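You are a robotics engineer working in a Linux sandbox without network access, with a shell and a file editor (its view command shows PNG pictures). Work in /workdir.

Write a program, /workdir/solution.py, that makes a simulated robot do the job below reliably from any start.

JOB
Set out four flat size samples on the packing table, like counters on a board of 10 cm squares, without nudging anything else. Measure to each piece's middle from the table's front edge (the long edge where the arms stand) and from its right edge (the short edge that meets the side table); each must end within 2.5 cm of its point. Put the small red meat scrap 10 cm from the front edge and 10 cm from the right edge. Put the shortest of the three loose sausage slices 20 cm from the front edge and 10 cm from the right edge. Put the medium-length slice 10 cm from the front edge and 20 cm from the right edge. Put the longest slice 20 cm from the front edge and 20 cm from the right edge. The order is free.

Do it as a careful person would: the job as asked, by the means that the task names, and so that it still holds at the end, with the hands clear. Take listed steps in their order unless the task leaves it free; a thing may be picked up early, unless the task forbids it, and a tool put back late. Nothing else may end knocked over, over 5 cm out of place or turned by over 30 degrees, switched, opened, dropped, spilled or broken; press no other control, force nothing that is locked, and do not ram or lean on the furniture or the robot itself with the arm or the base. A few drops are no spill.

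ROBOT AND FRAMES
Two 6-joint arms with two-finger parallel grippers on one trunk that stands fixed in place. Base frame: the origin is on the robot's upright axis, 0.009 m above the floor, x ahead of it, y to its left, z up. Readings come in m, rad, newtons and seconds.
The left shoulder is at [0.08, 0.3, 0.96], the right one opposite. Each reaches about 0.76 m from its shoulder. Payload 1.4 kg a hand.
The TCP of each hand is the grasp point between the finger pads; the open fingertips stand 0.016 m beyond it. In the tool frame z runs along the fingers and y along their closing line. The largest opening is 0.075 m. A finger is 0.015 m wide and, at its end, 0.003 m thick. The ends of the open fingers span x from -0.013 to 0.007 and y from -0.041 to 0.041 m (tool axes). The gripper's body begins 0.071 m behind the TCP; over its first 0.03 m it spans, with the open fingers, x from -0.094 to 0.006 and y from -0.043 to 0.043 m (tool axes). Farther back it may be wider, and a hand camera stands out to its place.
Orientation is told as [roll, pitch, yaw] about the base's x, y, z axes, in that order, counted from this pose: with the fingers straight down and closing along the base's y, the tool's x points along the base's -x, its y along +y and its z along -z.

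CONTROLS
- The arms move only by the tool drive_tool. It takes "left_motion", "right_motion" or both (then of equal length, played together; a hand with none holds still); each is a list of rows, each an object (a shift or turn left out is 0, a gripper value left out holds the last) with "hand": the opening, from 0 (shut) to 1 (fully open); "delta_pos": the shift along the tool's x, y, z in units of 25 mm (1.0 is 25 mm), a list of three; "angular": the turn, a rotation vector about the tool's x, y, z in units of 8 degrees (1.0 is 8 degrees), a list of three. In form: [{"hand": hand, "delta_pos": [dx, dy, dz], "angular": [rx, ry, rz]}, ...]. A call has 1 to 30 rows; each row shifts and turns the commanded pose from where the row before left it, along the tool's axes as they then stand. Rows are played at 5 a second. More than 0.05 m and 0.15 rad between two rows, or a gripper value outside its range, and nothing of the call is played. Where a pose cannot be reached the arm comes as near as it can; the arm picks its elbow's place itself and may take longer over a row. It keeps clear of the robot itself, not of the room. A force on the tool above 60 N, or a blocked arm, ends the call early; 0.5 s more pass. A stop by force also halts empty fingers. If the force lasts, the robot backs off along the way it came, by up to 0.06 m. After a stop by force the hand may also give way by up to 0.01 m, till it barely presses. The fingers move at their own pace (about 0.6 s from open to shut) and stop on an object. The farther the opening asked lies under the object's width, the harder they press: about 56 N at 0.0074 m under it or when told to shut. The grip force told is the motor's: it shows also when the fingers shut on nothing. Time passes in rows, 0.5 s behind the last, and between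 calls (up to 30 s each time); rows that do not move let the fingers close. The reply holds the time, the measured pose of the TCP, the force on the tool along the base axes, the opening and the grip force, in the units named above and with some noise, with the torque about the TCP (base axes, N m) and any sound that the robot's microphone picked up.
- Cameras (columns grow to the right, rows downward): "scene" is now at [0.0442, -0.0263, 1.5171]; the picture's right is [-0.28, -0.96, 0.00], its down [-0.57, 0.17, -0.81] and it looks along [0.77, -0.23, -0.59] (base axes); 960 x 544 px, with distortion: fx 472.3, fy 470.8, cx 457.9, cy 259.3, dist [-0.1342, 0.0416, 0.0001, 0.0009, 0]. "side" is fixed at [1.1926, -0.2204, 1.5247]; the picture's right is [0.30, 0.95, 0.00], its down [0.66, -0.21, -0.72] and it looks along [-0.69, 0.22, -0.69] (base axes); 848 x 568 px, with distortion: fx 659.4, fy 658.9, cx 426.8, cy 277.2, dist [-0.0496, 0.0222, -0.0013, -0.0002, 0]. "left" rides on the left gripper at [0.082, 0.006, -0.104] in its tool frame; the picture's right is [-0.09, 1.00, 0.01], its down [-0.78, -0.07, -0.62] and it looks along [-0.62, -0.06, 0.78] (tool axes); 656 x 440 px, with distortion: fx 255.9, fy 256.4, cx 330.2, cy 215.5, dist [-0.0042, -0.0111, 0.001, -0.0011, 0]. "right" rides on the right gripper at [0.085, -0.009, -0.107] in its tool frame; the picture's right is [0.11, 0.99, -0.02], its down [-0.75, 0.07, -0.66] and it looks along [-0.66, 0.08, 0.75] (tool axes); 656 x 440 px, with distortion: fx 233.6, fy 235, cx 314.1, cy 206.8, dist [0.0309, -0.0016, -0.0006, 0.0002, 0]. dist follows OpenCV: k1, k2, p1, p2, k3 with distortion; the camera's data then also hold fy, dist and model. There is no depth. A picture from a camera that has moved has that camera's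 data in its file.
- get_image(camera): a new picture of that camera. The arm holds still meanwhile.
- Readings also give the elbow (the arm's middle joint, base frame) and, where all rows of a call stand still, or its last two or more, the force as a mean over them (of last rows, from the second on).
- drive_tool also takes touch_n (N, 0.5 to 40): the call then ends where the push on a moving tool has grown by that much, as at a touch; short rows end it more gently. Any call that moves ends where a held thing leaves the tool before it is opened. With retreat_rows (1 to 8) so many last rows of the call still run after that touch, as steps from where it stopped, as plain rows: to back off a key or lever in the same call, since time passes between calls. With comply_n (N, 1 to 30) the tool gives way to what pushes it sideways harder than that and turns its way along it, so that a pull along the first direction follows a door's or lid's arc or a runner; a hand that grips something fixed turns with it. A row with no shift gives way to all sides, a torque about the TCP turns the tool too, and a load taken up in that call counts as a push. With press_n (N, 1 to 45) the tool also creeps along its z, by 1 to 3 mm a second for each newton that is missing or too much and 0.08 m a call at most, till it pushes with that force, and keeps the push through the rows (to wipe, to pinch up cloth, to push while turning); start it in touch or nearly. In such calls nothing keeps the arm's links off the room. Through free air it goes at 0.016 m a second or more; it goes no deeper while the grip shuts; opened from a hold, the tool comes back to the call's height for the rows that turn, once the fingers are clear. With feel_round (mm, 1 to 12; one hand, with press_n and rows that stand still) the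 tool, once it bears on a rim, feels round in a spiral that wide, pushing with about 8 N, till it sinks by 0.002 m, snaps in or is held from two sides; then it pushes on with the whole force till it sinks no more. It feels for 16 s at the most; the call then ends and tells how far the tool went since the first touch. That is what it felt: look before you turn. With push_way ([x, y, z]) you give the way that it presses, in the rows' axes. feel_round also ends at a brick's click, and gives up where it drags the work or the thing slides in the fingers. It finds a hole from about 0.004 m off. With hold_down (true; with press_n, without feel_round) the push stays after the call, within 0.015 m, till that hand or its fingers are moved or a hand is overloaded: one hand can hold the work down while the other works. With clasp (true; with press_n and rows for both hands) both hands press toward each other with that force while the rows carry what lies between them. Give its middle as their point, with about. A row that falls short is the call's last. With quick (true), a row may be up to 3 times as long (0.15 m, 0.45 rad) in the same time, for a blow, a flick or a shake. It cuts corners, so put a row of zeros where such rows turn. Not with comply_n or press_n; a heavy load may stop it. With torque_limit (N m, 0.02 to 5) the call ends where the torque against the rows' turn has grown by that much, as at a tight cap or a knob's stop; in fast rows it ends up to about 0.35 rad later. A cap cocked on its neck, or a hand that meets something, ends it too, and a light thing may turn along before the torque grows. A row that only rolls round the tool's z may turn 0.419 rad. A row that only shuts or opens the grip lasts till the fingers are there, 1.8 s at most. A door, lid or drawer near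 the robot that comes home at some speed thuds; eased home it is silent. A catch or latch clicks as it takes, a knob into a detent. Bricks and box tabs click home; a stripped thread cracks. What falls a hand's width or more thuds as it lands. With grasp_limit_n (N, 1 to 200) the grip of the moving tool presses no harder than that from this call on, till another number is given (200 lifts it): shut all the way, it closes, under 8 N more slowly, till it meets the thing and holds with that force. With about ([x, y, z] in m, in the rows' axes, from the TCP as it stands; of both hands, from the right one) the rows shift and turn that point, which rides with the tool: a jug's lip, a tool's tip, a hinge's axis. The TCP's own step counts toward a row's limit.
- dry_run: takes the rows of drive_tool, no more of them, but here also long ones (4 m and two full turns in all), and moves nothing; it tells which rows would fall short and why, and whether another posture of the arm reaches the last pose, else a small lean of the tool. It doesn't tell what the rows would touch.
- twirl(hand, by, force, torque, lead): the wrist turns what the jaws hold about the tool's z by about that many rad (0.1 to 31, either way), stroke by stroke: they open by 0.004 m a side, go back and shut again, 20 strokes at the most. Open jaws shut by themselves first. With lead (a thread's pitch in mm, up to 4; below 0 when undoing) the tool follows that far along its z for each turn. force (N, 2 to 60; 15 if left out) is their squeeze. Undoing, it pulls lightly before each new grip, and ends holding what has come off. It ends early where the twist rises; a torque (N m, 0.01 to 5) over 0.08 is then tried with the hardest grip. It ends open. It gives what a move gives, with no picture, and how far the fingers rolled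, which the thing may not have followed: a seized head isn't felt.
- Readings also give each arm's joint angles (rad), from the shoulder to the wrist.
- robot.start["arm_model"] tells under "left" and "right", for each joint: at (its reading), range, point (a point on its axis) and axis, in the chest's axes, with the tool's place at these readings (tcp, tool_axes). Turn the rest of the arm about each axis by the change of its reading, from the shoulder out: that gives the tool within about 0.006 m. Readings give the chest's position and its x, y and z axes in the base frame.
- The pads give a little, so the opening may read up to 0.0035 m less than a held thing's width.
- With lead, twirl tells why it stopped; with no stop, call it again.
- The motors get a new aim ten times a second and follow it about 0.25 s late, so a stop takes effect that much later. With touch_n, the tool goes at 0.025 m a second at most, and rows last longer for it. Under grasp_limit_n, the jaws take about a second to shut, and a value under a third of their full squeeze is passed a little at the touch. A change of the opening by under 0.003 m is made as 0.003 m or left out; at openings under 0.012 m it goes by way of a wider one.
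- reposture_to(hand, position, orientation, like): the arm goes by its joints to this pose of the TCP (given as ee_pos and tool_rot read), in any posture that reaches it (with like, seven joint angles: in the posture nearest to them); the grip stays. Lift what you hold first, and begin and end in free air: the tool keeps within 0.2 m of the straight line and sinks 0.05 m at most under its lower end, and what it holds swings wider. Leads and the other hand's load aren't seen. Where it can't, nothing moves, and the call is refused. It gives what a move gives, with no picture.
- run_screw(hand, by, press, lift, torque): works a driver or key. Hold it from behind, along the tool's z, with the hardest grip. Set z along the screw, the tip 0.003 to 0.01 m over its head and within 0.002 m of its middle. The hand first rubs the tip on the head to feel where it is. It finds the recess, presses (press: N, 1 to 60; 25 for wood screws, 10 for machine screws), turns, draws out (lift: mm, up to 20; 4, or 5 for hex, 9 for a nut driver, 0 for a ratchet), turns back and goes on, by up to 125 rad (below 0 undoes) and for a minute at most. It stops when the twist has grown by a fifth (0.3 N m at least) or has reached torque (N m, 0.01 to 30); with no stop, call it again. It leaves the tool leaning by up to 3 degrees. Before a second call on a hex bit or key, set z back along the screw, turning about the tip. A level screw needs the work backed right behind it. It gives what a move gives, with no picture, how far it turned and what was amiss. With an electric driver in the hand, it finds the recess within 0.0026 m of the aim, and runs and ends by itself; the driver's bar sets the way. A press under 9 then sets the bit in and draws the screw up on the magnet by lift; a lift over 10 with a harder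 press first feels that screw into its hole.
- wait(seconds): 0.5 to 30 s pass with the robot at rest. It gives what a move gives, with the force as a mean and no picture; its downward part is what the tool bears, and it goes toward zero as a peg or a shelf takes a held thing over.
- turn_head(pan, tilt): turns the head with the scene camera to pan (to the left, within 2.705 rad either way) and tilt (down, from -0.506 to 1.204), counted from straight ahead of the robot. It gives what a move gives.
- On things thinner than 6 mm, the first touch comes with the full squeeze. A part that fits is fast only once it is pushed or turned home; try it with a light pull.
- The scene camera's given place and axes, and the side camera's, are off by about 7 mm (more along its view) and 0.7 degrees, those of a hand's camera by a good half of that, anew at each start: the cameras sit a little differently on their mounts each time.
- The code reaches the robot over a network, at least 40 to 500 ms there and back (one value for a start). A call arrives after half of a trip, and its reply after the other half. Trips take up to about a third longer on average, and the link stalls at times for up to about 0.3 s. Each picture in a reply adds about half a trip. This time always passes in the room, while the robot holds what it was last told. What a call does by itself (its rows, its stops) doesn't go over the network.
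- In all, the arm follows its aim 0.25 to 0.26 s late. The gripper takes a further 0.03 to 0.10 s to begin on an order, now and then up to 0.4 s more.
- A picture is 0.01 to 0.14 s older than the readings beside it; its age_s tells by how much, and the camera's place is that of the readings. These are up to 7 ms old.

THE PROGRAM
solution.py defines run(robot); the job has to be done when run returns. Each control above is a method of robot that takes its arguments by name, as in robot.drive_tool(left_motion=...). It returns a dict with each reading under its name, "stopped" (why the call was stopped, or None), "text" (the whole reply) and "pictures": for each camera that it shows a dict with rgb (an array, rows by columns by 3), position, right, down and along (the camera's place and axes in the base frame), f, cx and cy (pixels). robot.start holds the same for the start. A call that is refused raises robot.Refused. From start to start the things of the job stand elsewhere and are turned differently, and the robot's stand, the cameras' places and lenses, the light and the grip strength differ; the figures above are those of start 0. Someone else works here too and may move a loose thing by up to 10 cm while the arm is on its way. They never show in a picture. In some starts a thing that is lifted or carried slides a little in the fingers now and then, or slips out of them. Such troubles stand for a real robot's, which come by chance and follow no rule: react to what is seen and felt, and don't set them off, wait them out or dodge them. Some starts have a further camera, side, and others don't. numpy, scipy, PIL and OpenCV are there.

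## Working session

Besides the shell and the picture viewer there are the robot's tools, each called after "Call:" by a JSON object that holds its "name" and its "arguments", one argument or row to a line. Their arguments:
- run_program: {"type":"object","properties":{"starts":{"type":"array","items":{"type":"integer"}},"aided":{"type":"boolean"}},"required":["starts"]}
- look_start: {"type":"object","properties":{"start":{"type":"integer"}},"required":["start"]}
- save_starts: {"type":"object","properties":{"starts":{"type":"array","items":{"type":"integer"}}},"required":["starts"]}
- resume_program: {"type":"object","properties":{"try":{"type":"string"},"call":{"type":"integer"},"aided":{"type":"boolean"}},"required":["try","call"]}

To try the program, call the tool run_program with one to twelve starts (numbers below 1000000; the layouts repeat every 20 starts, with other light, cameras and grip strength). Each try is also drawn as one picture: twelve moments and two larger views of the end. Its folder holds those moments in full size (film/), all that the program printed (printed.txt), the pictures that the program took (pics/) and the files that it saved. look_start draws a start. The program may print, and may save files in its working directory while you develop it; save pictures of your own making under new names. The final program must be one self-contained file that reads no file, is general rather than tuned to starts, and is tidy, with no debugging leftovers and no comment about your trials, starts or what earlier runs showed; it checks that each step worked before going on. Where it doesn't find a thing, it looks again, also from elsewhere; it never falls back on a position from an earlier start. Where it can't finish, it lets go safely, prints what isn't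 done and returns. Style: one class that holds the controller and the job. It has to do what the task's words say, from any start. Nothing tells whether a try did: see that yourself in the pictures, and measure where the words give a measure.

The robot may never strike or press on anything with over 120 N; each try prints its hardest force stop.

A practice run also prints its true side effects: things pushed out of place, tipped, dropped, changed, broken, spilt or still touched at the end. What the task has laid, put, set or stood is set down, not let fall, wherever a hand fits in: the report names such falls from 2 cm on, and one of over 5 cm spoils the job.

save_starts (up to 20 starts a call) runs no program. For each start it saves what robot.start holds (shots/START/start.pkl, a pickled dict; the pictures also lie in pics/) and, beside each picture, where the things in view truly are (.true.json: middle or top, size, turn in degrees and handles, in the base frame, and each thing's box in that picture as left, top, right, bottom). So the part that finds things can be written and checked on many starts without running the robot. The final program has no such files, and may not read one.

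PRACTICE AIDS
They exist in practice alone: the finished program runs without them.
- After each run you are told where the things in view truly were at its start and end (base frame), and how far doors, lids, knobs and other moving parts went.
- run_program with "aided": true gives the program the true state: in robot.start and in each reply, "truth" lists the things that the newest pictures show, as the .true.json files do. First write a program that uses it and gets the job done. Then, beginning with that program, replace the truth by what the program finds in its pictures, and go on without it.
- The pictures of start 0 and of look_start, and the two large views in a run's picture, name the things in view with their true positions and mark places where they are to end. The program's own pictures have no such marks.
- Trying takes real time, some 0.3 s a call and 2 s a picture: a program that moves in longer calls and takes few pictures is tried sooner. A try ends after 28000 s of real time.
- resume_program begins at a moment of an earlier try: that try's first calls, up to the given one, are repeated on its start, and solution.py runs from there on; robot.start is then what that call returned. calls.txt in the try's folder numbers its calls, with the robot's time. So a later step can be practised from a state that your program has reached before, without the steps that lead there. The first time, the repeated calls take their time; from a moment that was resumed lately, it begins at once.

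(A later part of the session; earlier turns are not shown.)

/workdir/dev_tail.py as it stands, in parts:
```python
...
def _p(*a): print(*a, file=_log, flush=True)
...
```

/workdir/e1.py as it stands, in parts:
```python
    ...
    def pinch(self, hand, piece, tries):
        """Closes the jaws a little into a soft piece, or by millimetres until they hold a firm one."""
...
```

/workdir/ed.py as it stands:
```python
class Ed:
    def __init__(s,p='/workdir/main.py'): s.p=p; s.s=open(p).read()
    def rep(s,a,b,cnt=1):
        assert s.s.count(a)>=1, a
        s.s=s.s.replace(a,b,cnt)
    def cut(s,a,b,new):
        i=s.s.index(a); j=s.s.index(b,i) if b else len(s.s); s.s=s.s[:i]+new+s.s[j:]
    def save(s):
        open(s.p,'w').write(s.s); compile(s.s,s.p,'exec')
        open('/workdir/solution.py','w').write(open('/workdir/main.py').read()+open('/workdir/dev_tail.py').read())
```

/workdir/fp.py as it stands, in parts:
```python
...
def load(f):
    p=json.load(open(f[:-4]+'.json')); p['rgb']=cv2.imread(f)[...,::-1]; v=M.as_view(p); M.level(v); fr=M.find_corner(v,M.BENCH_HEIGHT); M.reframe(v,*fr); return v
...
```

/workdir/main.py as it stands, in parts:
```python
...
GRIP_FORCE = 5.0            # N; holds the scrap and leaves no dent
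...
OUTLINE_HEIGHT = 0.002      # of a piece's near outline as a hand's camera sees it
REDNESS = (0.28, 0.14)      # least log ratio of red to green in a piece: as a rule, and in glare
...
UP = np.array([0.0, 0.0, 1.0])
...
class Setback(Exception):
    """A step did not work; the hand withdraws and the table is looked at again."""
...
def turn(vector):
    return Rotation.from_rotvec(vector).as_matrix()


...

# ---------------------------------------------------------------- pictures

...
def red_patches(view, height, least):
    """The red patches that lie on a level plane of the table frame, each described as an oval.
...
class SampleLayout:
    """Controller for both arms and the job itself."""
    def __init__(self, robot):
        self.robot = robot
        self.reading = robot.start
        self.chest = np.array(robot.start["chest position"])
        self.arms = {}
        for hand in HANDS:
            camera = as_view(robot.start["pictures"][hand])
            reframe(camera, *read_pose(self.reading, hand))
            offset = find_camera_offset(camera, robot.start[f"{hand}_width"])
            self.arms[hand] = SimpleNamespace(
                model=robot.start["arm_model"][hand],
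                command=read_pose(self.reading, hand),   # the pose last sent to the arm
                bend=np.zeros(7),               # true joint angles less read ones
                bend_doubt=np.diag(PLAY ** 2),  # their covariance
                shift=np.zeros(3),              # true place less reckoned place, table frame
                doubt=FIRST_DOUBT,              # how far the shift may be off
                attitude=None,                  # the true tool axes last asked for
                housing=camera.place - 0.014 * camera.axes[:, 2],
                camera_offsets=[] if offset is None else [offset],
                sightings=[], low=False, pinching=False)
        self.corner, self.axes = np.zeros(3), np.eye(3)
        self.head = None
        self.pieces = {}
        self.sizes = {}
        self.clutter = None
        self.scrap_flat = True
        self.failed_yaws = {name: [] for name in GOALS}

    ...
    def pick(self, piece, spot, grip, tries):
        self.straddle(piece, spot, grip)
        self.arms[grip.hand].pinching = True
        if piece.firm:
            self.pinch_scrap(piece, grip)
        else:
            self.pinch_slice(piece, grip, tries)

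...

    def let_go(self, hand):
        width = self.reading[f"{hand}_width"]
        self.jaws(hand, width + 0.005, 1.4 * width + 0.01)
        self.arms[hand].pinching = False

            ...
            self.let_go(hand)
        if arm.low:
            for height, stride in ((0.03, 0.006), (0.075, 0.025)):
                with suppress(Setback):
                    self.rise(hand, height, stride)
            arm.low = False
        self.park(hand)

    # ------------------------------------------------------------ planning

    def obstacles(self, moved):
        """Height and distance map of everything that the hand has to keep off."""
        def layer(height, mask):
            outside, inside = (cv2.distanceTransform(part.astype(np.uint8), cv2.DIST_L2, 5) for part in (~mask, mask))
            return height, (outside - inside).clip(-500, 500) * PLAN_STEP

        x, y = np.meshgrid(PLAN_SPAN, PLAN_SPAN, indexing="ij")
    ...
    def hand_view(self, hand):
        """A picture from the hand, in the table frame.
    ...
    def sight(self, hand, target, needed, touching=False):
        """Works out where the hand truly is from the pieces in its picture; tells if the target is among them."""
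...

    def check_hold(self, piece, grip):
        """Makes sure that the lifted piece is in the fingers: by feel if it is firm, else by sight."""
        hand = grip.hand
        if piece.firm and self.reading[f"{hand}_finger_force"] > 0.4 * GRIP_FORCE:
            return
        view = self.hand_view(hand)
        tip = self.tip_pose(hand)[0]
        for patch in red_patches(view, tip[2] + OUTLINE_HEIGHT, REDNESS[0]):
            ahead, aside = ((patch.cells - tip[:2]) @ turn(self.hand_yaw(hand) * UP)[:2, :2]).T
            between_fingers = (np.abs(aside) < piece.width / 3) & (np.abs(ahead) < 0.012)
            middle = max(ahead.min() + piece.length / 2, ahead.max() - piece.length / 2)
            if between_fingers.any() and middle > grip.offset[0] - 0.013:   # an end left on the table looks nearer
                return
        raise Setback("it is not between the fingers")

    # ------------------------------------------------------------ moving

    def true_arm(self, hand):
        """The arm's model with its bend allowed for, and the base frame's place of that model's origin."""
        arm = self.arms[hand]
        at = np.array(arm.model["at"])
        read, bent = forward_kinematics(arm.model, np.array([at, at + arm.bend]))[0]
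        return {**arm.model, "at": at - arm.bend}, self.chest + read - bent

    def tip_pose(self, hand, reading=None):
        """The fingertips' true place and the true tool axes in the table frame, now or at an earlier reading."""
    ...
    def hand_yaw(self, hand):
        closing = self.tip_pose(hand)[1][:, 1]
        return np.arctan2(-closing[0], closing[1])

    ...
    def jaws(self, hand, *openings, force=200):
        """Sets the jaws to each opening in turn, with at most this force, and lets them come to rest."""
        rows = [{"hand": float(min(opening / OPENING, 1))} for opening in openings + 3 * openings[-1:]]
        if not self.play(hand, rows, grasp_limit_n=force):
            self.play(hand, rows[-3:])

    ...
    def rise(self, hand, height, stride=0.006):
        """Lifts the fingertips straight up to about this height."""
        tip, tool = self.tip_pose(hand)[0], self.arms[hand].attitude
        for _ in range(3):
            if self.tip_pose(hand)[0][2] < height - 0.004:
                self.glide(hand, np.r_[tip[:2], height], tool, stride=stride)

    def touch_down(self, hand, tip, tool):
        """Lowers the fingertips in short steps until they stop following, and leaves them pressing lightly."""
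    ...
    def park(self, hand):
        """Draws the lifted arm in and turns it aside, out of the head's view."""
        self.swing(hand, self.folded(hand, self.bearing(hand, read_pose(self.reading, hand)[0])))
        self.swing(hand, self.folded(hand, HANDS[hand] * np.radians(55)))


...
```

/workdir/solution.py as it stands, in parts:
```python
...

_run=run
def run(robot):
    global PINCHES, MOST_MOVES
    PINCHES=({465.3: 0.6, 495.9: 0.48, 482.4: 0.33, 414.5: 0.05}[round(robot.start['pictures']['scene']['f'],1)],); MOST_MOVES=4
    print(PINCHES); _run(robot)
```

Call:
{"name": "run_program", "arguments": {
  "starts": [22,25,29,30],
  "aided": true
}}

```text
start 22: the program ran to its end; ended at 201 s after 139 calls; force stops 0; side effects: none; picture: runs/032_start22/film.png
truly, at the start (base frame, m): sausage scrap middle [0.548, -0.32, 0.861], turned -20.0 degrees; packing table top [0.754, 0.579, 0.858], turned -91.0 degrees; loose sausage slice middle [0.595, -0.338, 0.861]; loose sausage slice middle [0.598, -0.228, 0.862]; loose sausage slice middle [0.579, -0.118, 0.863]; lower pouch of the fan middle [0.543, 0.468, 0.86]; lower pouch of the fan middle [0.543, 0.467, 0.859]; lower pouch of the fan middle [0.529, 0.483, 0.859]; top pouch of the fan middle [0.526, 0.486, 0.861]; lower pouch of the fan middle [0.54, 0.476, 0.86]; slice of the part-filled pouch middle [0.484, -0.017, 0.87]; slice of the part-filled pouch middle [0.472, -0.02, 0.862]; part-filled pouch middle [0.439, -0.033, 0.869]; slice of the part-filled pouch middle [0.466, -0.039, 0.87]; slice of the part-filled pouch middle [0.449, -0.042, 0.862]; slice of the part-filled pouch middle [0.447, -0.061, 0.87]
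truly, at the end (base frame, m): sausage scrap middle [0.418, -0.31, 0.861], turned -21.0 degrees; packing table top [0.754, 0.579, 0.858], turned -91.0 degrees; loose sausage slice middle [0.522, -0.311, 0.861]; loose sausage slice middle [0.424, -0.209, 0.862]; loose sausage slice middle [0.52, -0.207, 0.863]; top pouch of the fan middle [0.526, 0.486, 0.861]; lower pouch of the fan middle [0.529, 0.483, 0.859]; lower pouch of the fan middle [0.54, 0.476, 0.86]; lower pouch of the fan middle [0.543, 0.468, 0.86]; lower pouch of the fan middle [0.543, 0.467, 0.859]
truly, parts that move: kitchen scale tare button slides from 0 (shut) to 2 (open) mm: -0 at the start, -0 to -0 on the way, -0 at the end
(0.6,)
The meat scrap lies 0.3 cm from its point.
The medium slice lies 0.1 cm from its point.
The shortest slice lies 0.2 cm from its point.
The longest slice lies 0.3 cm from its point.

start 25: the program ran to its end; ended at 179 s after 131 calls; force stops 0; side effects: none; picture: runs/032_start25/film.png
truly, at the start (base frame, m): sausage scrap middle [0.551, -0.242, 0.852], turned 171.0 degrees; packing table top [0.746, 0.547, 0.85], turned -90.0 degrees; loose sausage slice middle [0.612, -0.374, 0.853]; loose sausage slice middle [0.612, -0.264, 0.853]; loose sausage slice middle [0.59, -0.154, 0.854]; slice of the part-filled pouch middle [0.43, -0.116, 0.861]; slice of the part-filled pouch middle [0.437, -0.109, 0.854]; slice of the part-filled pouch middle [0.456, -0.101, 0.861]; part-filled pouch middle [0.448, -0.073, 0.861]; slice of the part-filled pouch middle [0.457, -0.083, 0.854]; slice of the part-filled pouch middle [0.475, -0.08, 0.861]; slice of the part-filled pouch middle [0.48, -0.059, 0.854]; slice of the part-filled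 pouch middle [0.492, -0.056, 0.861]; top pouch of the fan middle [0.52, 0.448, 0.852]; lower pouch of the fan middle [0.523, 0.445, 0.85]; lower pouch of the fan middle [0.537, 0.43, 0.852]
truly, at the end (base frame, m): sausage scrap middle [0.44, -0.346, 0.852], turned 175.0 degrees; packing table top [0.746, 0.547, 0.85], turned -90.0 degrees; loose sausage slice middle [0.538, -0.353, 0.853]; loose sausage slice middle [0.437, -0.249, 0.854]; loose sausage slice middle [0.535, -0.243, 0.854]; top pouch of the fan middle [0.52, 0.448, 0.852]; lower pouch of the fan middle [0.523, 0.445, 0.85]; lower pouch of the fan middle [0.534, 0.438, 0.851]; lower pouch of the fan middle [0.537, 0.43, 0.852]; lower pouch of the fan middle [0.538, 0.429, 0.85]
truly, parts that move: kitchen scale tare button slides from 0 (shut) to 2 (open) mm: -0 at the start, -0 to -0 on the way, -0 at the end
(0.48,)
The meat scrap lies 0.3 cm from its point.
The medium slice lies 0.2 cm from its point.
The shortest slice lies 0.5 cm from its point.
The longest slice lies 0.3 cm from its point.

start 29: the program ran to its end; ended at 201 s after 137 calls; force stops 0; side effects: none; picture: runs/032_start29/film.png
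truly, at the start (base frame, m): sausage scrap middle [0.512, -0.246, 0.859], turned 123.0 degrees; packing table top [0.824, 0.589, 0.857], turned -96.0 degrees; loose sausage slice middle [0.586, -0.31, 0.86]; loose sausage slice middle [0.599, -0.201, 0.861]; loose sausage slice middle [0.589, -0.09, 0.861]; slice of the part-filled pouch middle [0.435, -0.034, 0.868]; slice of the part-filled pouch middle [0.443, -0.027, 0.861]; slice of the part-filled pouch middle [0.463, -0.021, 0.868]; part-filled pouch middle [0.457, 0.007, 0.868]; slice of the part-filled pouch middle [0.466, -0.003, 0.861]; slice of the part-filled pouch middle [0.483, -0.002, 0.868]; slice of the part-filled pouch middle [0.491, 0.017, 0.861]; slice of the part-filled pouch middle [0.503, 0.019, 0.868]; top pouch of the fan middle [0.589, 0.517, 0.859]; lower pouch of the fan middle [0.604, 0.497, 0.859]; lower pouch of the fan middle [0.592, 0.513, 0.857]
truly, at the end (base frame, m): sausage scrap middle [0.409, -0.264, 0.859], turned 127.0 degrees; packing table top [0.824, 0.589, 0.857], turned -96.0 degrees; loose sausage slice middle [0.504, -0.282, 0.86]; loose sausage slice middle [0.415, -0.172, 0.861]; loose sausage slice middle [0.52, -0.172, 0.862]; top pouch of the fan middle [0.589, 0.517, 0.859]; lower pouch of the fan middle [0.592, 0.513, 0.857]; lower pouch of the fan middle [0.602, 0.505, 0.858]; lower pouch of the fan middle [0.604, 0.497, 0.859]; lower pouch of the fan middle [0.605, 0.496, 0.858]
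truly, parts that move: kitchen scale tare button slides from 0 (shut) to 2 (open) mm: -0 at the start, -0 to -0 on the way, -0 at the end
(0.33,)
The meat scrap lies 0.6 cm from its point.
The medium slice lies 1.0 cm from its point.
The shortest slice lies 0.8 cm from its point.
The longest slice lies 0.8 cm from its point.

start 30: the program ran to its end; ended at 278 s after 194 calls; force stops 0; side effects: slice on the floor; slice on the floor; corner slice on the floor; picture: runs/032_start30/film.png
truly, at the start (base frame, m): sausage scrap middle [0.521, -0.242, 0.853], turned -176.0 degrees; loose sausage slice middle [0.576, -0.277, 0.853]; loose sausage slice middle [0.584, -0.168, 0.854]; loose sausage slice middle [0.57, -0.056, 0.855]; part-filled pouch middle [0.434, 0.035, 0.861]; slice of the part-filled pouch middle [0.479, 0.049, 0.861]; slice of the part-filled pouch middle [0.467, 0.046, 0.854]; slice of the part-filled pouch middle [0.443, 0.025, 0.854]; slice of the part-filled pouch middle [0.46, 0.027, 0.862]; slice of the part-filled pouch middle [0.44, 0.006, 0.862]; slice of the part-filled pouch middle [0.421, 0.0, 0.854]; slice of the part-filled pouch middle [0.413, -0.007, 0.861]; lower pouch of the fan middle [0.559, 0.531, 0.852]; lower pouch of the fan middle [0.56, 0.53, 0.851]; top pouch of the fan middle [0.543, 0.549, 0.853]; lower pouch of the fan middle [0.546, 0.546, 0.85]
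truly, at the end (base frame, m): sausage scrap middle [0.405, -0.245, 0.853], turned -178.0 degrees; loose sausage slice middle [0.242, -0.476, 0.01]; loose sausage slice middle [0.219, -0.495, 0.004]; loose sausage slice middle [0.264, -0.561, 0.005]; top pouch of the fan middle [0.543, 0.549, 0.853]; lower pouch of the fan middle [0.546, 0.546, 0.85]; lower pouch of the fan middle [0.556, 0.539, 0.851]; lower pouch of the fan middle [0.559, 0.531, 0.852]; lower pouch of the fan middle [0.56, 0.53, 0.851]
truly, parts that move: kitchen scale tare button slides from 0 (shut) to 2 (open) mm: -0 at the start, -0 to -0 on the way, -0 at the end
(0.05,)
Setback with the longest slice: the arm fell short.
The meat scrap lies 0.5 cm from its point.
Not done: the medium slice was not found.
Not done: the shortest slice was not found.
Not done: the longest slice was not found.
```

```bash
cd /workdir && cp final_v9.py solution.py && grep -a "jaws\|!!\|survey\|check_hold" runs/032_start30/debug.txt | cut -c1-110 | sed -n 8,24p; ls runs/032_start30/pics/*.png | xargs -n1 basename | tr '\n' ' '; grep -a -B3 -m1 "fell short" runs/032_start30/debug.txt | cut -c1-150; grep -a "left the tool\|out of reach" runs/032_start30/drive.txt | cut -c1-260 | head -5
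```

```text
 72.5 #55 jaws tip [278.8 190.    0.6] w 2.2 f 6.0 tilt 28 roll 0.8
 74.9 #58 check_hold 0.0022 6.3 end nan
 79.6 #61 check_hold 0.0022 6.7 end nan
 84.4 #65 jaws tip [104.1 203.7   0.1] w 13.0 f 1.5 tilt 27 roll 1.2
124.9 #88 survey corner [ 287.4 -329.4  850. ] 
145.7 #104 jaws tip [277.2  77.6   1. ] w 0.0 f 51.6 tilt 18 roll 0.6
147.0 #105 jaws tip [277.2  77.6   1. ] w 0.0 f 51.4 tilt 18 roll 0.6
149.3 #108 check_hold 0.0 51.8 end nan
154.0 #112 check_hold 0.0 49.6 end nan
160.6 #117 jaws tip [200.1 104.6   0.4] w 10.0 f 0.6 tilt 19 roll 0.7
200.8 #142 survey corner [ 288.  -330.1  850. ] 
222.4 #157 jaws tip [258.5 296.8   0.6] w 2.2 f 10.6 tilt 25 roll 0.2
224.6 #160 check_hold 0.002 9.7 end nan
  !! glide Setback('the arm fell short')
  !! glide Setback('the arm fell short')
  !! touch_down Setback('the arm fell short')
236.2 #168 jaws tip [260.2 299.3   7.4] w 13.0 f 2.3 tilt 25 roll 0.9
000_left.png 000_right.png 000_scene.png 000_side.png 008_scene.png 011_scene.png 016_right.png 019_right.png 028_right.png 046_scene.png 051_right.png 054_right.png 063_right.png 069_right.png 072_right.png 084_scene.png 087_scene.png 090_scene.png 095_right.png 103_right.png 111_right.png 114_right.png 122_right.png 129_right.png 133_right.png 147_scene.png 150_scene.png 153_scene.png 157_right.png 164_right.png 171_right.png 175_right.png 181_right.png 187_right.png 204_scene.png 207_scene.png 210_scene.png 214_right.png 221_right.png 222.4 #157 carrying_height 16
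223.6 #158 glide tip [257.1 294.6  11.4] w 2.2 f 9.8 tilt 24 roll -0.2
224.6 #160 check_hold 0.002 9.7 end nan
  !! glide Setback('the arm fell short')
161 1 226.6 [0.5784, -0.0522, 0.8908] [-0.003, -0.501, 0.064] [10.9, 5.6, 1.5] 0.0035 3.6 ['stopped in row 1 (right hand): the held thing left the tool; the commanded pose is now the measured one']
162 1 227.5 [0.5772, -0.0545, 0.8903] [-0.007, -0.494, 0.063] [-5.3, -1.9, -1.2] 0.0032 3.8 ['stopped in row 1 (right hand): the held thing left the tool; the commanded pose is now the measured one']
163 2 229.4 [0.5788, -0.0534, 0.8916] [0.0, -0.506, 0.06] [13.3, 8.1, 2.3] 0.0003 50.5 ['stopped in row 1 (right hand): the held thing left the tool; the commanded pose is now the measured one']
165 3 231.9 [0.5808, -0.0491, 0.8879] [0.009, -0.525, 0.059] [0.9, 1.2, 0.8] 0.003 2.9 ['stopped in row 1 (right hand): the held thing left the tool; the commanded pose is now the measured one']
166 3 233.0 [0.5806, -0.0488, 0.8884] [0.009, -0.525, 0.059] [5.5, 3.6, 1.6] 0.003 3.6 ['stopped in row 2 (right hand): the held thing left the tool; the commanded pose is now the measured one']
```

```bash
cd /workdir && python - <<'E'
from ed import Ed
e=Ed()
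e.rep("sightings=[], low=False, pinching=False)","sightings=[], low=False, pinched=None)")
e.rep("self.arms[grip.hand].pinching = True","self.arms[grip.hand].pinched = piece")
e.cut("""
    def let_go(self, hand):""","    # ------------------------------------------------------------ planning",'''        self.lift_off(hand)
        self.check_release(piece, spot, hand)

    def let_go(self, hand):
        """Opens the jaws gently, wider than the piece that they pinch."""
        arm, width = self.arms[hand], self.reading[f"{hand}_width"]
        self.jaws(hand, width + 0.005, max(width, arm.pinched.width) + 0.013)
        arm.pinched = None

    def lift_off(self, hand):
        """Takes the open fingers straight up, slowly until they are clear of the pieces."""
        for height, stride in ((0.03, 0.006), (0.075, 0.025)):
            with suppress(Setback):
                self.rise(hand, height, stride)
        self.arms[hand].low = False

    def withdraw(self, hand):
        """Sets down whatever the hand may still hold, lifts it off the table and parks it."""
        arm = self.arms[hand]
        if arm.pinched:
            with suppress(Setback):
                self.touch_down(hand, self.tip_pose(hand)[0] * [1, 1, 0], arm.attitude)
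            self.let_go(hand)
        if arm.low:
            self.lift_off(hand)
        self.park(hand)

''')
e.cut("    def check_hold(self, piece, grip):","    # ------------------------------------------------------------ moving",'''    def between_fingers(self, hand, view, piece):
        """How far ahead of the fingertips each red patch between them begins and ends, if it is at their height."""
        tip, spans = self.tip_pose(hand)[0], []
        for patch in red_patches(view, tip[2] + OUTLINE_HEIGHT, REDNESS[0]):
            ahead, aside = ((patch.cells - tip[:2]) @ turn(self.hand_yaw(hand) * UP)[:2, :2]).T
            if ((np.abs(aside) < piece.width / 3) & (np.abs(ahead) < 0.012)).any():
                spans.append((ahead.min(), ahead.max()))
        return spans

    def check_hold(self, piece, grip):
        """Makes sure that the lifted piece is in the fingers: by feel if it is firm, else by sight."""
        hand = grip.hand
        if piece.firm and self.reading[f"{hand}_finger_force"] > 0.4 * GRIP_FORCE:
            return
        for near, far in self.between_fingers(hand, self.hand_view(hand), piece):
            middle = max(near + piece.length / 2, far - piece.length / 2)
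            if middle > grip.offset[0] - 0.013:     # an end left on the table looks nearer
                return
        raise Setback("it is not between the fingers")

    def check_release(self, piece, spot, hand):
        """Makes sure that the piece has not come up with the opened fingers."""
        view = self.hand_view(hand)
        lying = any(np.linalg.norm(patch.at - spot) < 0.02 for patch in red_patches(view, OUTLINE_HEIGHT, REDNESS[0]))
        if not lying and self.between_fingers(hand, view, piece):
            self.arms[hand].pinched = piece
            raise Setback("it clings to the opened fingers")

''')
e.save()
import pickle
m={}
for s,p in ((22,.77),(25,.15),(23,.77),(30,.15)):
    m[round(pickle.load(open(f'shots/{s}/start.pkl','rb'))['pictures']['scene']['f'],1)]=p
open('cling_tail.py','w').write(f'''
_run=run
_lg=SampleLayout.let_go
_seen=set()
def let_go(s,hand):
    a=s.arms[hand]
    if PINCHES[0]<0.3 and not a.pinched.firm and a.pinched.name not in _seen:
        _seen.add(a.pinched.name); s.jaws(hand,s.reading[hand+'_width']+0.005); a.pinched=None
    else: _lg(s,hand)
SampleLayout.let_go=let_go
_cr=SampleLayout.check_release
def check_release(s,piece,spot,hand):
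    v=s.hand_view(hand)
    _p('  release',piece.name,[round(1000*float(np.linalg.norm(p.at-spot))) for p in red_patches(v,OUTLINE_HEIGHT,REDNESS[0])],np.array(s.between_fingers(hand,v,piece))*1000)
    _cr(s,piece,spot,hand)
SampleLayout.check_release=check_release
def run(robot):
    global PINCHES
    PINCHES=({m}[round(robot.start['pictures']['scene']['f'],1)],.76,.72)
    print(PINCHES); _run(robot)
''')
E
grep -n pinching main.py; cat main.py dev_tail.py cling_tail.py > solution.py; sed -n '/def place/,/def let_go/p' main.py
```

```text
    def place(self, piece, spot, grip):
        """Carries the held piece low to its spot, sets it on the table and lets go."""
        hand = grip.hand
        release = self.plan_release(piece, spot, grip)
        height = self.carrying_height(piece, grip, release)
        self.rise(hand, 0.014)
        self.check_hold(piece, grip)
        self.rise(hand, height)
        self.glide(hand, release.tip + height * UP, release.tool, stride=0.012)
        self.check_hold(piece, grip)
        self.settle(hand, release.tip + 0.014 * UP, release.tool)
        self.touch_down(hand, release.tip, release.tool)
        width = self.reading[f"{hand}_width"]
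        self.let_go(hand)
        if piece.firm:
            self.scrap_flat = FLAT_GRIP[0] <= width <= FLAT_GRIP[1]
            if width < FLAT_GRIP[0]:    # it stands on its edge: a finger brushes it over
                self.glide(hand, release.tip + 0.012 * UP + 0.022 * release.tool[:, 1], release.tool, stride=0.004)
        self.lift_off(hand)
        self.check_release(piece, spot, hand)

    def let_go(self, hand):
```

Call:
{"name": "run_program", "arguments": {
  "starts": [22,23,25,30],
  "aided": true
}}

```text
start 22: the program ran to its end; ended at 216 s after 149 calls; force stops 0; side effects: none; picture: runs/033_start22/film.png
truly, at the start (base frame, m): sausage scrap middle [0.548, -0.32, 0.861], turned -20.0 degrees; packing table top [0.754, 0.579, 0.858], turned -91.0 degrees; loose sausage slice middle [0.595, -0.338, 0.861]; loose sausage slice middle [0.598, -0.228, 0.862]; loose sausage slice middle [0.579, -0.118, 0.863]; lower pouch of the fan middle [0.543, 0.468, 0.86]; lower pouch of the fan middle [0.543, 0.467, 0.859]; lower pouch of the fan middle [0.529, 0.483, 0.859]; top pouch of the fan middle [0.526, 0.486, 0.861]; lower pouch of the fan middle [0.54, 0.476, 0.86]; slice of the part-filled pouch middle [0.484, -0.017, 0.87]; slice of the part-filled pouch middle [0.472, -0.02, 0.862]; part-filled pouch middle [0.439, -0.033, 0.869]; slice of the part-filled pouch middle [0.466, -0.039, 0.87]; slice of the part-filled pouch middle [0.449, -0.042, 0.862]; slice of the part-filled pouch middle [0.447, -0.061, 0.87]
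truly, at the end (base frame, m): sausage scrap middle [0.417, -0.309, 0.861], turned -21.0 degrees; packing table top [0.754, 0.579, 0.858], turned -91.0 degrees; loose sausage slice middle [0.52, -0.308, 0.861]; loose sausage slice middle [0.423, -0.209, 0.862]; loose sausage slice middle [0.522, -0.206, 0.863]; top pouch of the fan middle [0.526, 0.486, 0.861]; lower pouch of the fan middle [0.529, 0.483, 0.859]; lower pouch of the fan middle [0.54, 0.476, 0.86]; lower pouch of the fan middle [0.543, 0.468, 0.86]; lower pouch of the fan middle [0.543, 0.467, 0.859]
truly, parts that move: kitchen scale tare button slides from 0 (shut) to 2 (open) mm: -0 at the start, -0 to -0 on the way, -0 at the end
(0.77, 0.76, 0.72)
The meat scrap lies 0.4 cm from its point.
The medium slice lies 0.0 cm from its point.
The shortest slice lies 0.3 cm from its point.
The longest slice lies 0.4 cm from its point.

start 23: the program ran to its end; ended at 229 s after 149 calls; force stops 0; side effects: none; picture: runs/033_start23/film.png
truly, at the start (base frame, m): sausage scrap middle [0.521, -0.437, 0.856], turned -147.0 degrees; packing table top [0.704, 0.557, 0.853], turned -84.0 degrees; loose sausage slice middle [0.667, -0.373, 0.856]; loose sausage slice middle [0.656, -0.264, 0.857]; loose sausage slice middle [0.622, -0.157, 0.858]; top pouch of the fan middle [0.49, 0.435, 0.856]; lower pouch of the fan middle [0.493, 0.432, 0.854]; lower pouch of the fan middle [0.509, 0.419, 0.855]; lower pouch of the fan middle [0.505, 0.427, 0.855]; lower pouch of the fan middle [0.51, 0.418, 0.854]; sealed sausage pack middle [0.636, 0.545, 0.868], turned 19.0 degrees
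truly, at the end (base frame, m): sausage scrap middle [0.498, -0.372, 0.856], turned -158.0 degrees; loose sausage slice middle [0.594, -0.363, 0.856]; loose sausage slice middle [0.487, -0.273, 0.857]; loose sausage slice middle [0.58, -0.256, 0.858]; top pouch of the fan middle [0.49, 0.435, 0.856]; lower pouch of the fan middle [0.493, 0.432, 0.854]; lower pouch of the fan middle [0.505, 0.427, 0.855]; lower pouch of the fan middle [0.509, 0.419, 0.855]; lower pouch of the fan middle [0.51, 0.418, 0.854]; sealed sausage pack middle [0.565, 0.7, 0.868], turned -167.0 degrees
truly, parts that move: kitchen scale tare button slides from 0 (shut) to 2 (open) mm: -0 at the start, -0 to -0 on the way, -0 at the end
(0.77, 0.76, 0.72)
The meat scrap lies 0.7 cm from its point.
The medium slice lies 0.9 cm from its point.
The shortest slice lies 0.7 cm from its point.
The longest slice lies 0.3 cm from its point.

start 25: the program ran to its end; ended at 221 s after 158 calls; force stops 0; side effects: none; picture: runs/033_start25/film.png
truly, at the start (base frame, m): sausage scrap middle [0.551, -0.242, 0.852], turned 171.0 degrees; packing table top [0.746, 0.547, 0.85], turned -90.0 degrees; loose sausage slice middle [0.612, -0.374, 0.853]; loose sausage slice middle [0.612, -0.264, 0.853]; loose sausage slice middle [0.59, -0.154, 0.854]; slice of the part-filled pouch middle [0.43, -0.116, 0.861]; slice of the part-filled pouch middle [0.437, -0.109, 0.854]; slice of the part-filled pouch middle [0.456, -0.101, 0.861]; part-filled pouch middle [0.448, -0.073, 0.861]; slice of the part-filled pouch middle [0.457, -0.083, 0.854]; slice of the part-filled pouch middle [0.475, -0.08, 0.861]; slice of the part-filled pouch middle [0.48, -0.059, 0.854];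 slice of the part-filled pouch middle [0.492, -0.056, 0.861]; top pouch of the fan middle [0.52, 0.448, 0.852]; lower pouch of the fan middle [0.523, 0.445, 0.85]; lower pouch of the fan middle [0.537, 0.43, 0.852]
truly, at the end (base frame, m): sausage scrap middle [0.438, -0.347, 0.852], turned 172.0 degrees; packing table top [0.746, 0.547, 0.85], turned -90.0 degrees; loose sausage slice middle [0.545, -0.349, 0.853]; loose sausage slice middle [0.442, -0.249, 0.854]; loose sausage slice middle [0.537, -0.24, 0.854]; top pouch of the fan middle [0.52, 0.448, 0.852]; lower pouch of the fan middle [0.523, 0.445, 0.85]; lower pouch of the fan middle [0.534, 0.438, 0.851]; lower pouch of the fan middle [0.537, 0.43, 0.852]; lower pouch of the fan middle [0.538, 0.429, 0.85]
truly, parts that move: kitchen scale tare button slides from 0 (shut) to 2 (open) mm: -0 at the start, -0 to -0 on the way, -0 at the end
(0.15, 0.76, 0.72)
Setback with the medium slice: it clings to the opened fingers.
Setback with the shortest slice: it clings to the opened fingers.
Setback with the longest slice: it clings to the opened fingers.
The meat scrap lies 0.2 cm from its point.
The medium slice lies 0.5 cm from its point.
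The shortest slice lies 0.5 cm from its point.
The longest slice lies 0.6 cm from its point.

start 30: the program ran to its end; ended at 343 s after 263 calls; force stops 0; side effects: none; picture: runs/033_start30/film.png
truly, at the start (base frame, m): sausage scrap middle [0.521, -0.242, 0.853], turned -176.0 degrees; loose sausage slice middle [0.576, -0.277, 0.853]; loose sausage slice middle [0.584, -0.168, 0.854]; loose sausage slice middle [0.57, -0.056, 0.855]; part-filled pouch middle [0.434, 0.035, 0.861]; slice of the part-filled pouch middle [0.479, 0.049, 0.861]; slice of the part-filled pouch middle [0.467, 0.046, 0.854]; slice of the part-filled pouch middle [0.443, 0.025, 0.854]; slice of the part-filled pouch middle [0.46, 0.027, 0.862]; slice of the part-filled pouch middle [0.44, 0.006, 0.862]; slice of the part-filled pouch middle [0.421, 0.0, 0.854]; slice of the part-filled pouch middle [0.413, -0.007, 0.861]; lower pouch of the fan middle [0.559, 0.531, 0.852]; lower pouch of the fan middle [0.56, 0.53, 0.851]; top pouch of the fan middle [0.543, 0.549, 0.853]; lower pouch of the fan middle [0.546, 0.546, 0.85]
truly, at the end (base frame, m): sausage scrap middle [0.405, -0.246, 0.853], turned 179.0 degrees; packing table top [0.775, 0.632, 0.85], turned -94.0 degrees; loose sausage slice middle [0.5, -0.255, 0.853]; loose sausage slice middle [0.406, -0.145, 0.855]; loose sausage slice middle [0.508, -0.147, 0.855]; top pouch of the fan middle [0.543, 0.549, 0.853]; lower pouch of the fan middle [0.546, 0.546, 0.85]; lower pouch of the fan middle [0.556, 0.539, 0.851]; lower pouch of the fan middle [0.559, 0.531, 0.852]; lower pouch of the fan middle [0.56, 0.53, 0.851]
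truly, parts that move: kitchen scale tare button slides from 0 (shut) to 2 (open) mm: -0 at the start, -0 to -0 on the way, -0 at the end
(0.15, 0.76, 0.72)
Setback with the medium slice: it clings to the opened fingers.
Setback with the shortest slice: it is not between the fingers.
Setback with the longest slice: it clings to the opened fingers.
The meat scrap lies 0.5 cm from its point.
The medium slice lies 0.3 cm from its point.
The shortest slice lies 0.6 cm from its point.
The longest slice lies 0.4 cm from its point.
```

```bash
cd /workdir && grep -ah "  release" runs/033*/debug.txt | cut -c11-90; python moves.py runs/033_start30; grep -a "sight\|plan_release\|touch_down" runs/033_start30/debug.txt | sed -n 1,14p | sed 's/ seen True cam [0-9]*//; s/  */ /g' | cut -c1-130
```

```text
meat scrap [5, 255, 200, 188] []
medium slice [5, 103, 187, 223] []
shortest slice [3] []
longest slice [5, 99] []
meat scrap [3, 258, 175, 201] []
medium slice [6, 101, 181, 212] []
shortest slice [6] []
longest slice [6, 105] []
meat scrap [3, 246, 190, 173] []
medium slice [100, 151, 183, 212] [[-45.4  62.5]]
shortest slice [143] [[-29.4  30.6]]
longest slice [104, 94] [[-65.4  48.5]]
meat scrap [5, 260, 199, 179] []
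medium slice [101, 148, 186, 211] [[-47.7  68.9]]
medium slice [4, 102, 177, 220] [[-62.   -5.2]]
shortest slice [3] []
longest slice [104, 111, 178] [[-59.6  51.8]
longest slice [11, 112] [[-74.6  -9.2]]
s30 t12 mea r (221,107) 14x8 y0 t6 a2 td1 8.3/5.4x2 8.3/5.2, 8.3/5.3, -> (102,96) 14x8
s30 t53 med r (280,187) 85x34 y-40 t27 a-13 td1 5.5/3.7x1 5.5/3.9, 5.5/3.6, -> (70,166) 97x26
s30 t116 med r (70,166) 97x26 y-75 t6 a-4 td1 19.8/4.3x1 19.0/0.5, 19.0/0.3, -> (98,198) 97x26
s30 t162 sho r (279,76) 56x24 y-60 t18 a-6 td1 4.3/0.5x1  -> (280,76) 68x18 check_hold it is not between the finger
s30 t204 sho r (280,76) 68x18 y-50 t21 a-8 td1 14.5/0.1x1 14.5/0.3, 14.5/0.2, -> (200,94) 71x17
s30 t246 lon r (260,298) 106x39 y-5 t27 a0 td1 6.5/5.6x1 6.5/5.0, 6.3/3.3, -> (211,207) 125x32
s30 t303 lon r (211,207) 125x32 y-5 t6 a2 td1 24.3/0.7x1 24.3/0.8, 24.3/0.0, -> (203,202) 125x32
 19.8 #14 sight shift [ 0.1 3.6 -1.7] bend [ 0.4 2.2 -0.9 1.8] n 2 tip [151.4 101.5 71.4]
 23.1 #17 sight shift [ 3.2 4.9 -2.4] bend [ 0.6 2.7 -0.9 2.4] n 4 tip [186.8 106.4 38.6]
 27.9 #21 touch_down shift [ 3.2 4.9 -0.9] tip [217.2 108.5 0. ] w 34.0 f 0.0 tilt 6 roll 0.1
 28.9 #23 sight shift [ 1. 8. -0.9] bend [ 0.6 3. -0.9 2.6] n 5 tip [214.4 110.4 -0.4]
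 35.2 #28 plan_release [ 93.9 100. 0. ] yaw 0
 42.1 #33 touch_down shift [1. 8. 0.6] tip [93.8 98.2 0. ] w 8.3 f 5.2 tilt 6 roll -0.2
 61.6 #47 sight shift [-8.3 13.7 -1.5] bend [ 0.7 3.5 -1.1 2.9] n 3 tip [221.9 230.7 70.1]
 64.4 #50 sight shift [-6.9 15.6 -1.3] bend [ 0.7 3.6 -1.3 2.9] n 4 tip [253.8 209.4 38.7]
 71.0 #56 touch_down shift [-6.9 15.6 -1.9] tip [275.9 189.6 0. ] w 63.5 f 0.0 tilt 27 roll 0.1
 72.1 #58 sight shift [-3.4 14.2 -1.9] bend [ 0.7 3.6 -1.2 2.9] n 5 tip [279.4 188.4 -0. ]
 78.7 #61 plan_release [ 99.5 200.7 0. ] yaw -52
 89.8 #71 touch_down shift [-3.4 14.2 -0.4] tip [100.5 201.2 0. ] w 5.5 f 4.0 tilt 27 roll 0.4
107.7 #81 touch_down shift [-3.4 14.2 0.2] tip [103.5 200.7 0. ] w 10.5 f 3.0 tilt 27 roll 0.1
127.1 #89 sight shift [-0.9 15.7 0.1] bend [ 0.8 3.9 -0.3 3.6] n 2 tip [ 56.3 226.2 70.6]
```

```bash
cd /workdir && python - <<'E'
from ed import Ed
e=Ed()
e.rep("""        for name, other in self.pieces.items():
            if other is not piece and self.miss""","""        for name, other in self.pieces.items():
            if other is not piece and self.miss""")
e.save()
E
awk 'length>120{print FNR": "length}' main.py; cp main.py main_v10.py; cp main.py solution.py; python -c "import solution"; tail -5 solution.py
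```

```text
        self.swing(hand, self.folded(hand, HANDS[hand] * np.radians(55)))


def run(robot):
    SampleLayout(robot).run()
```

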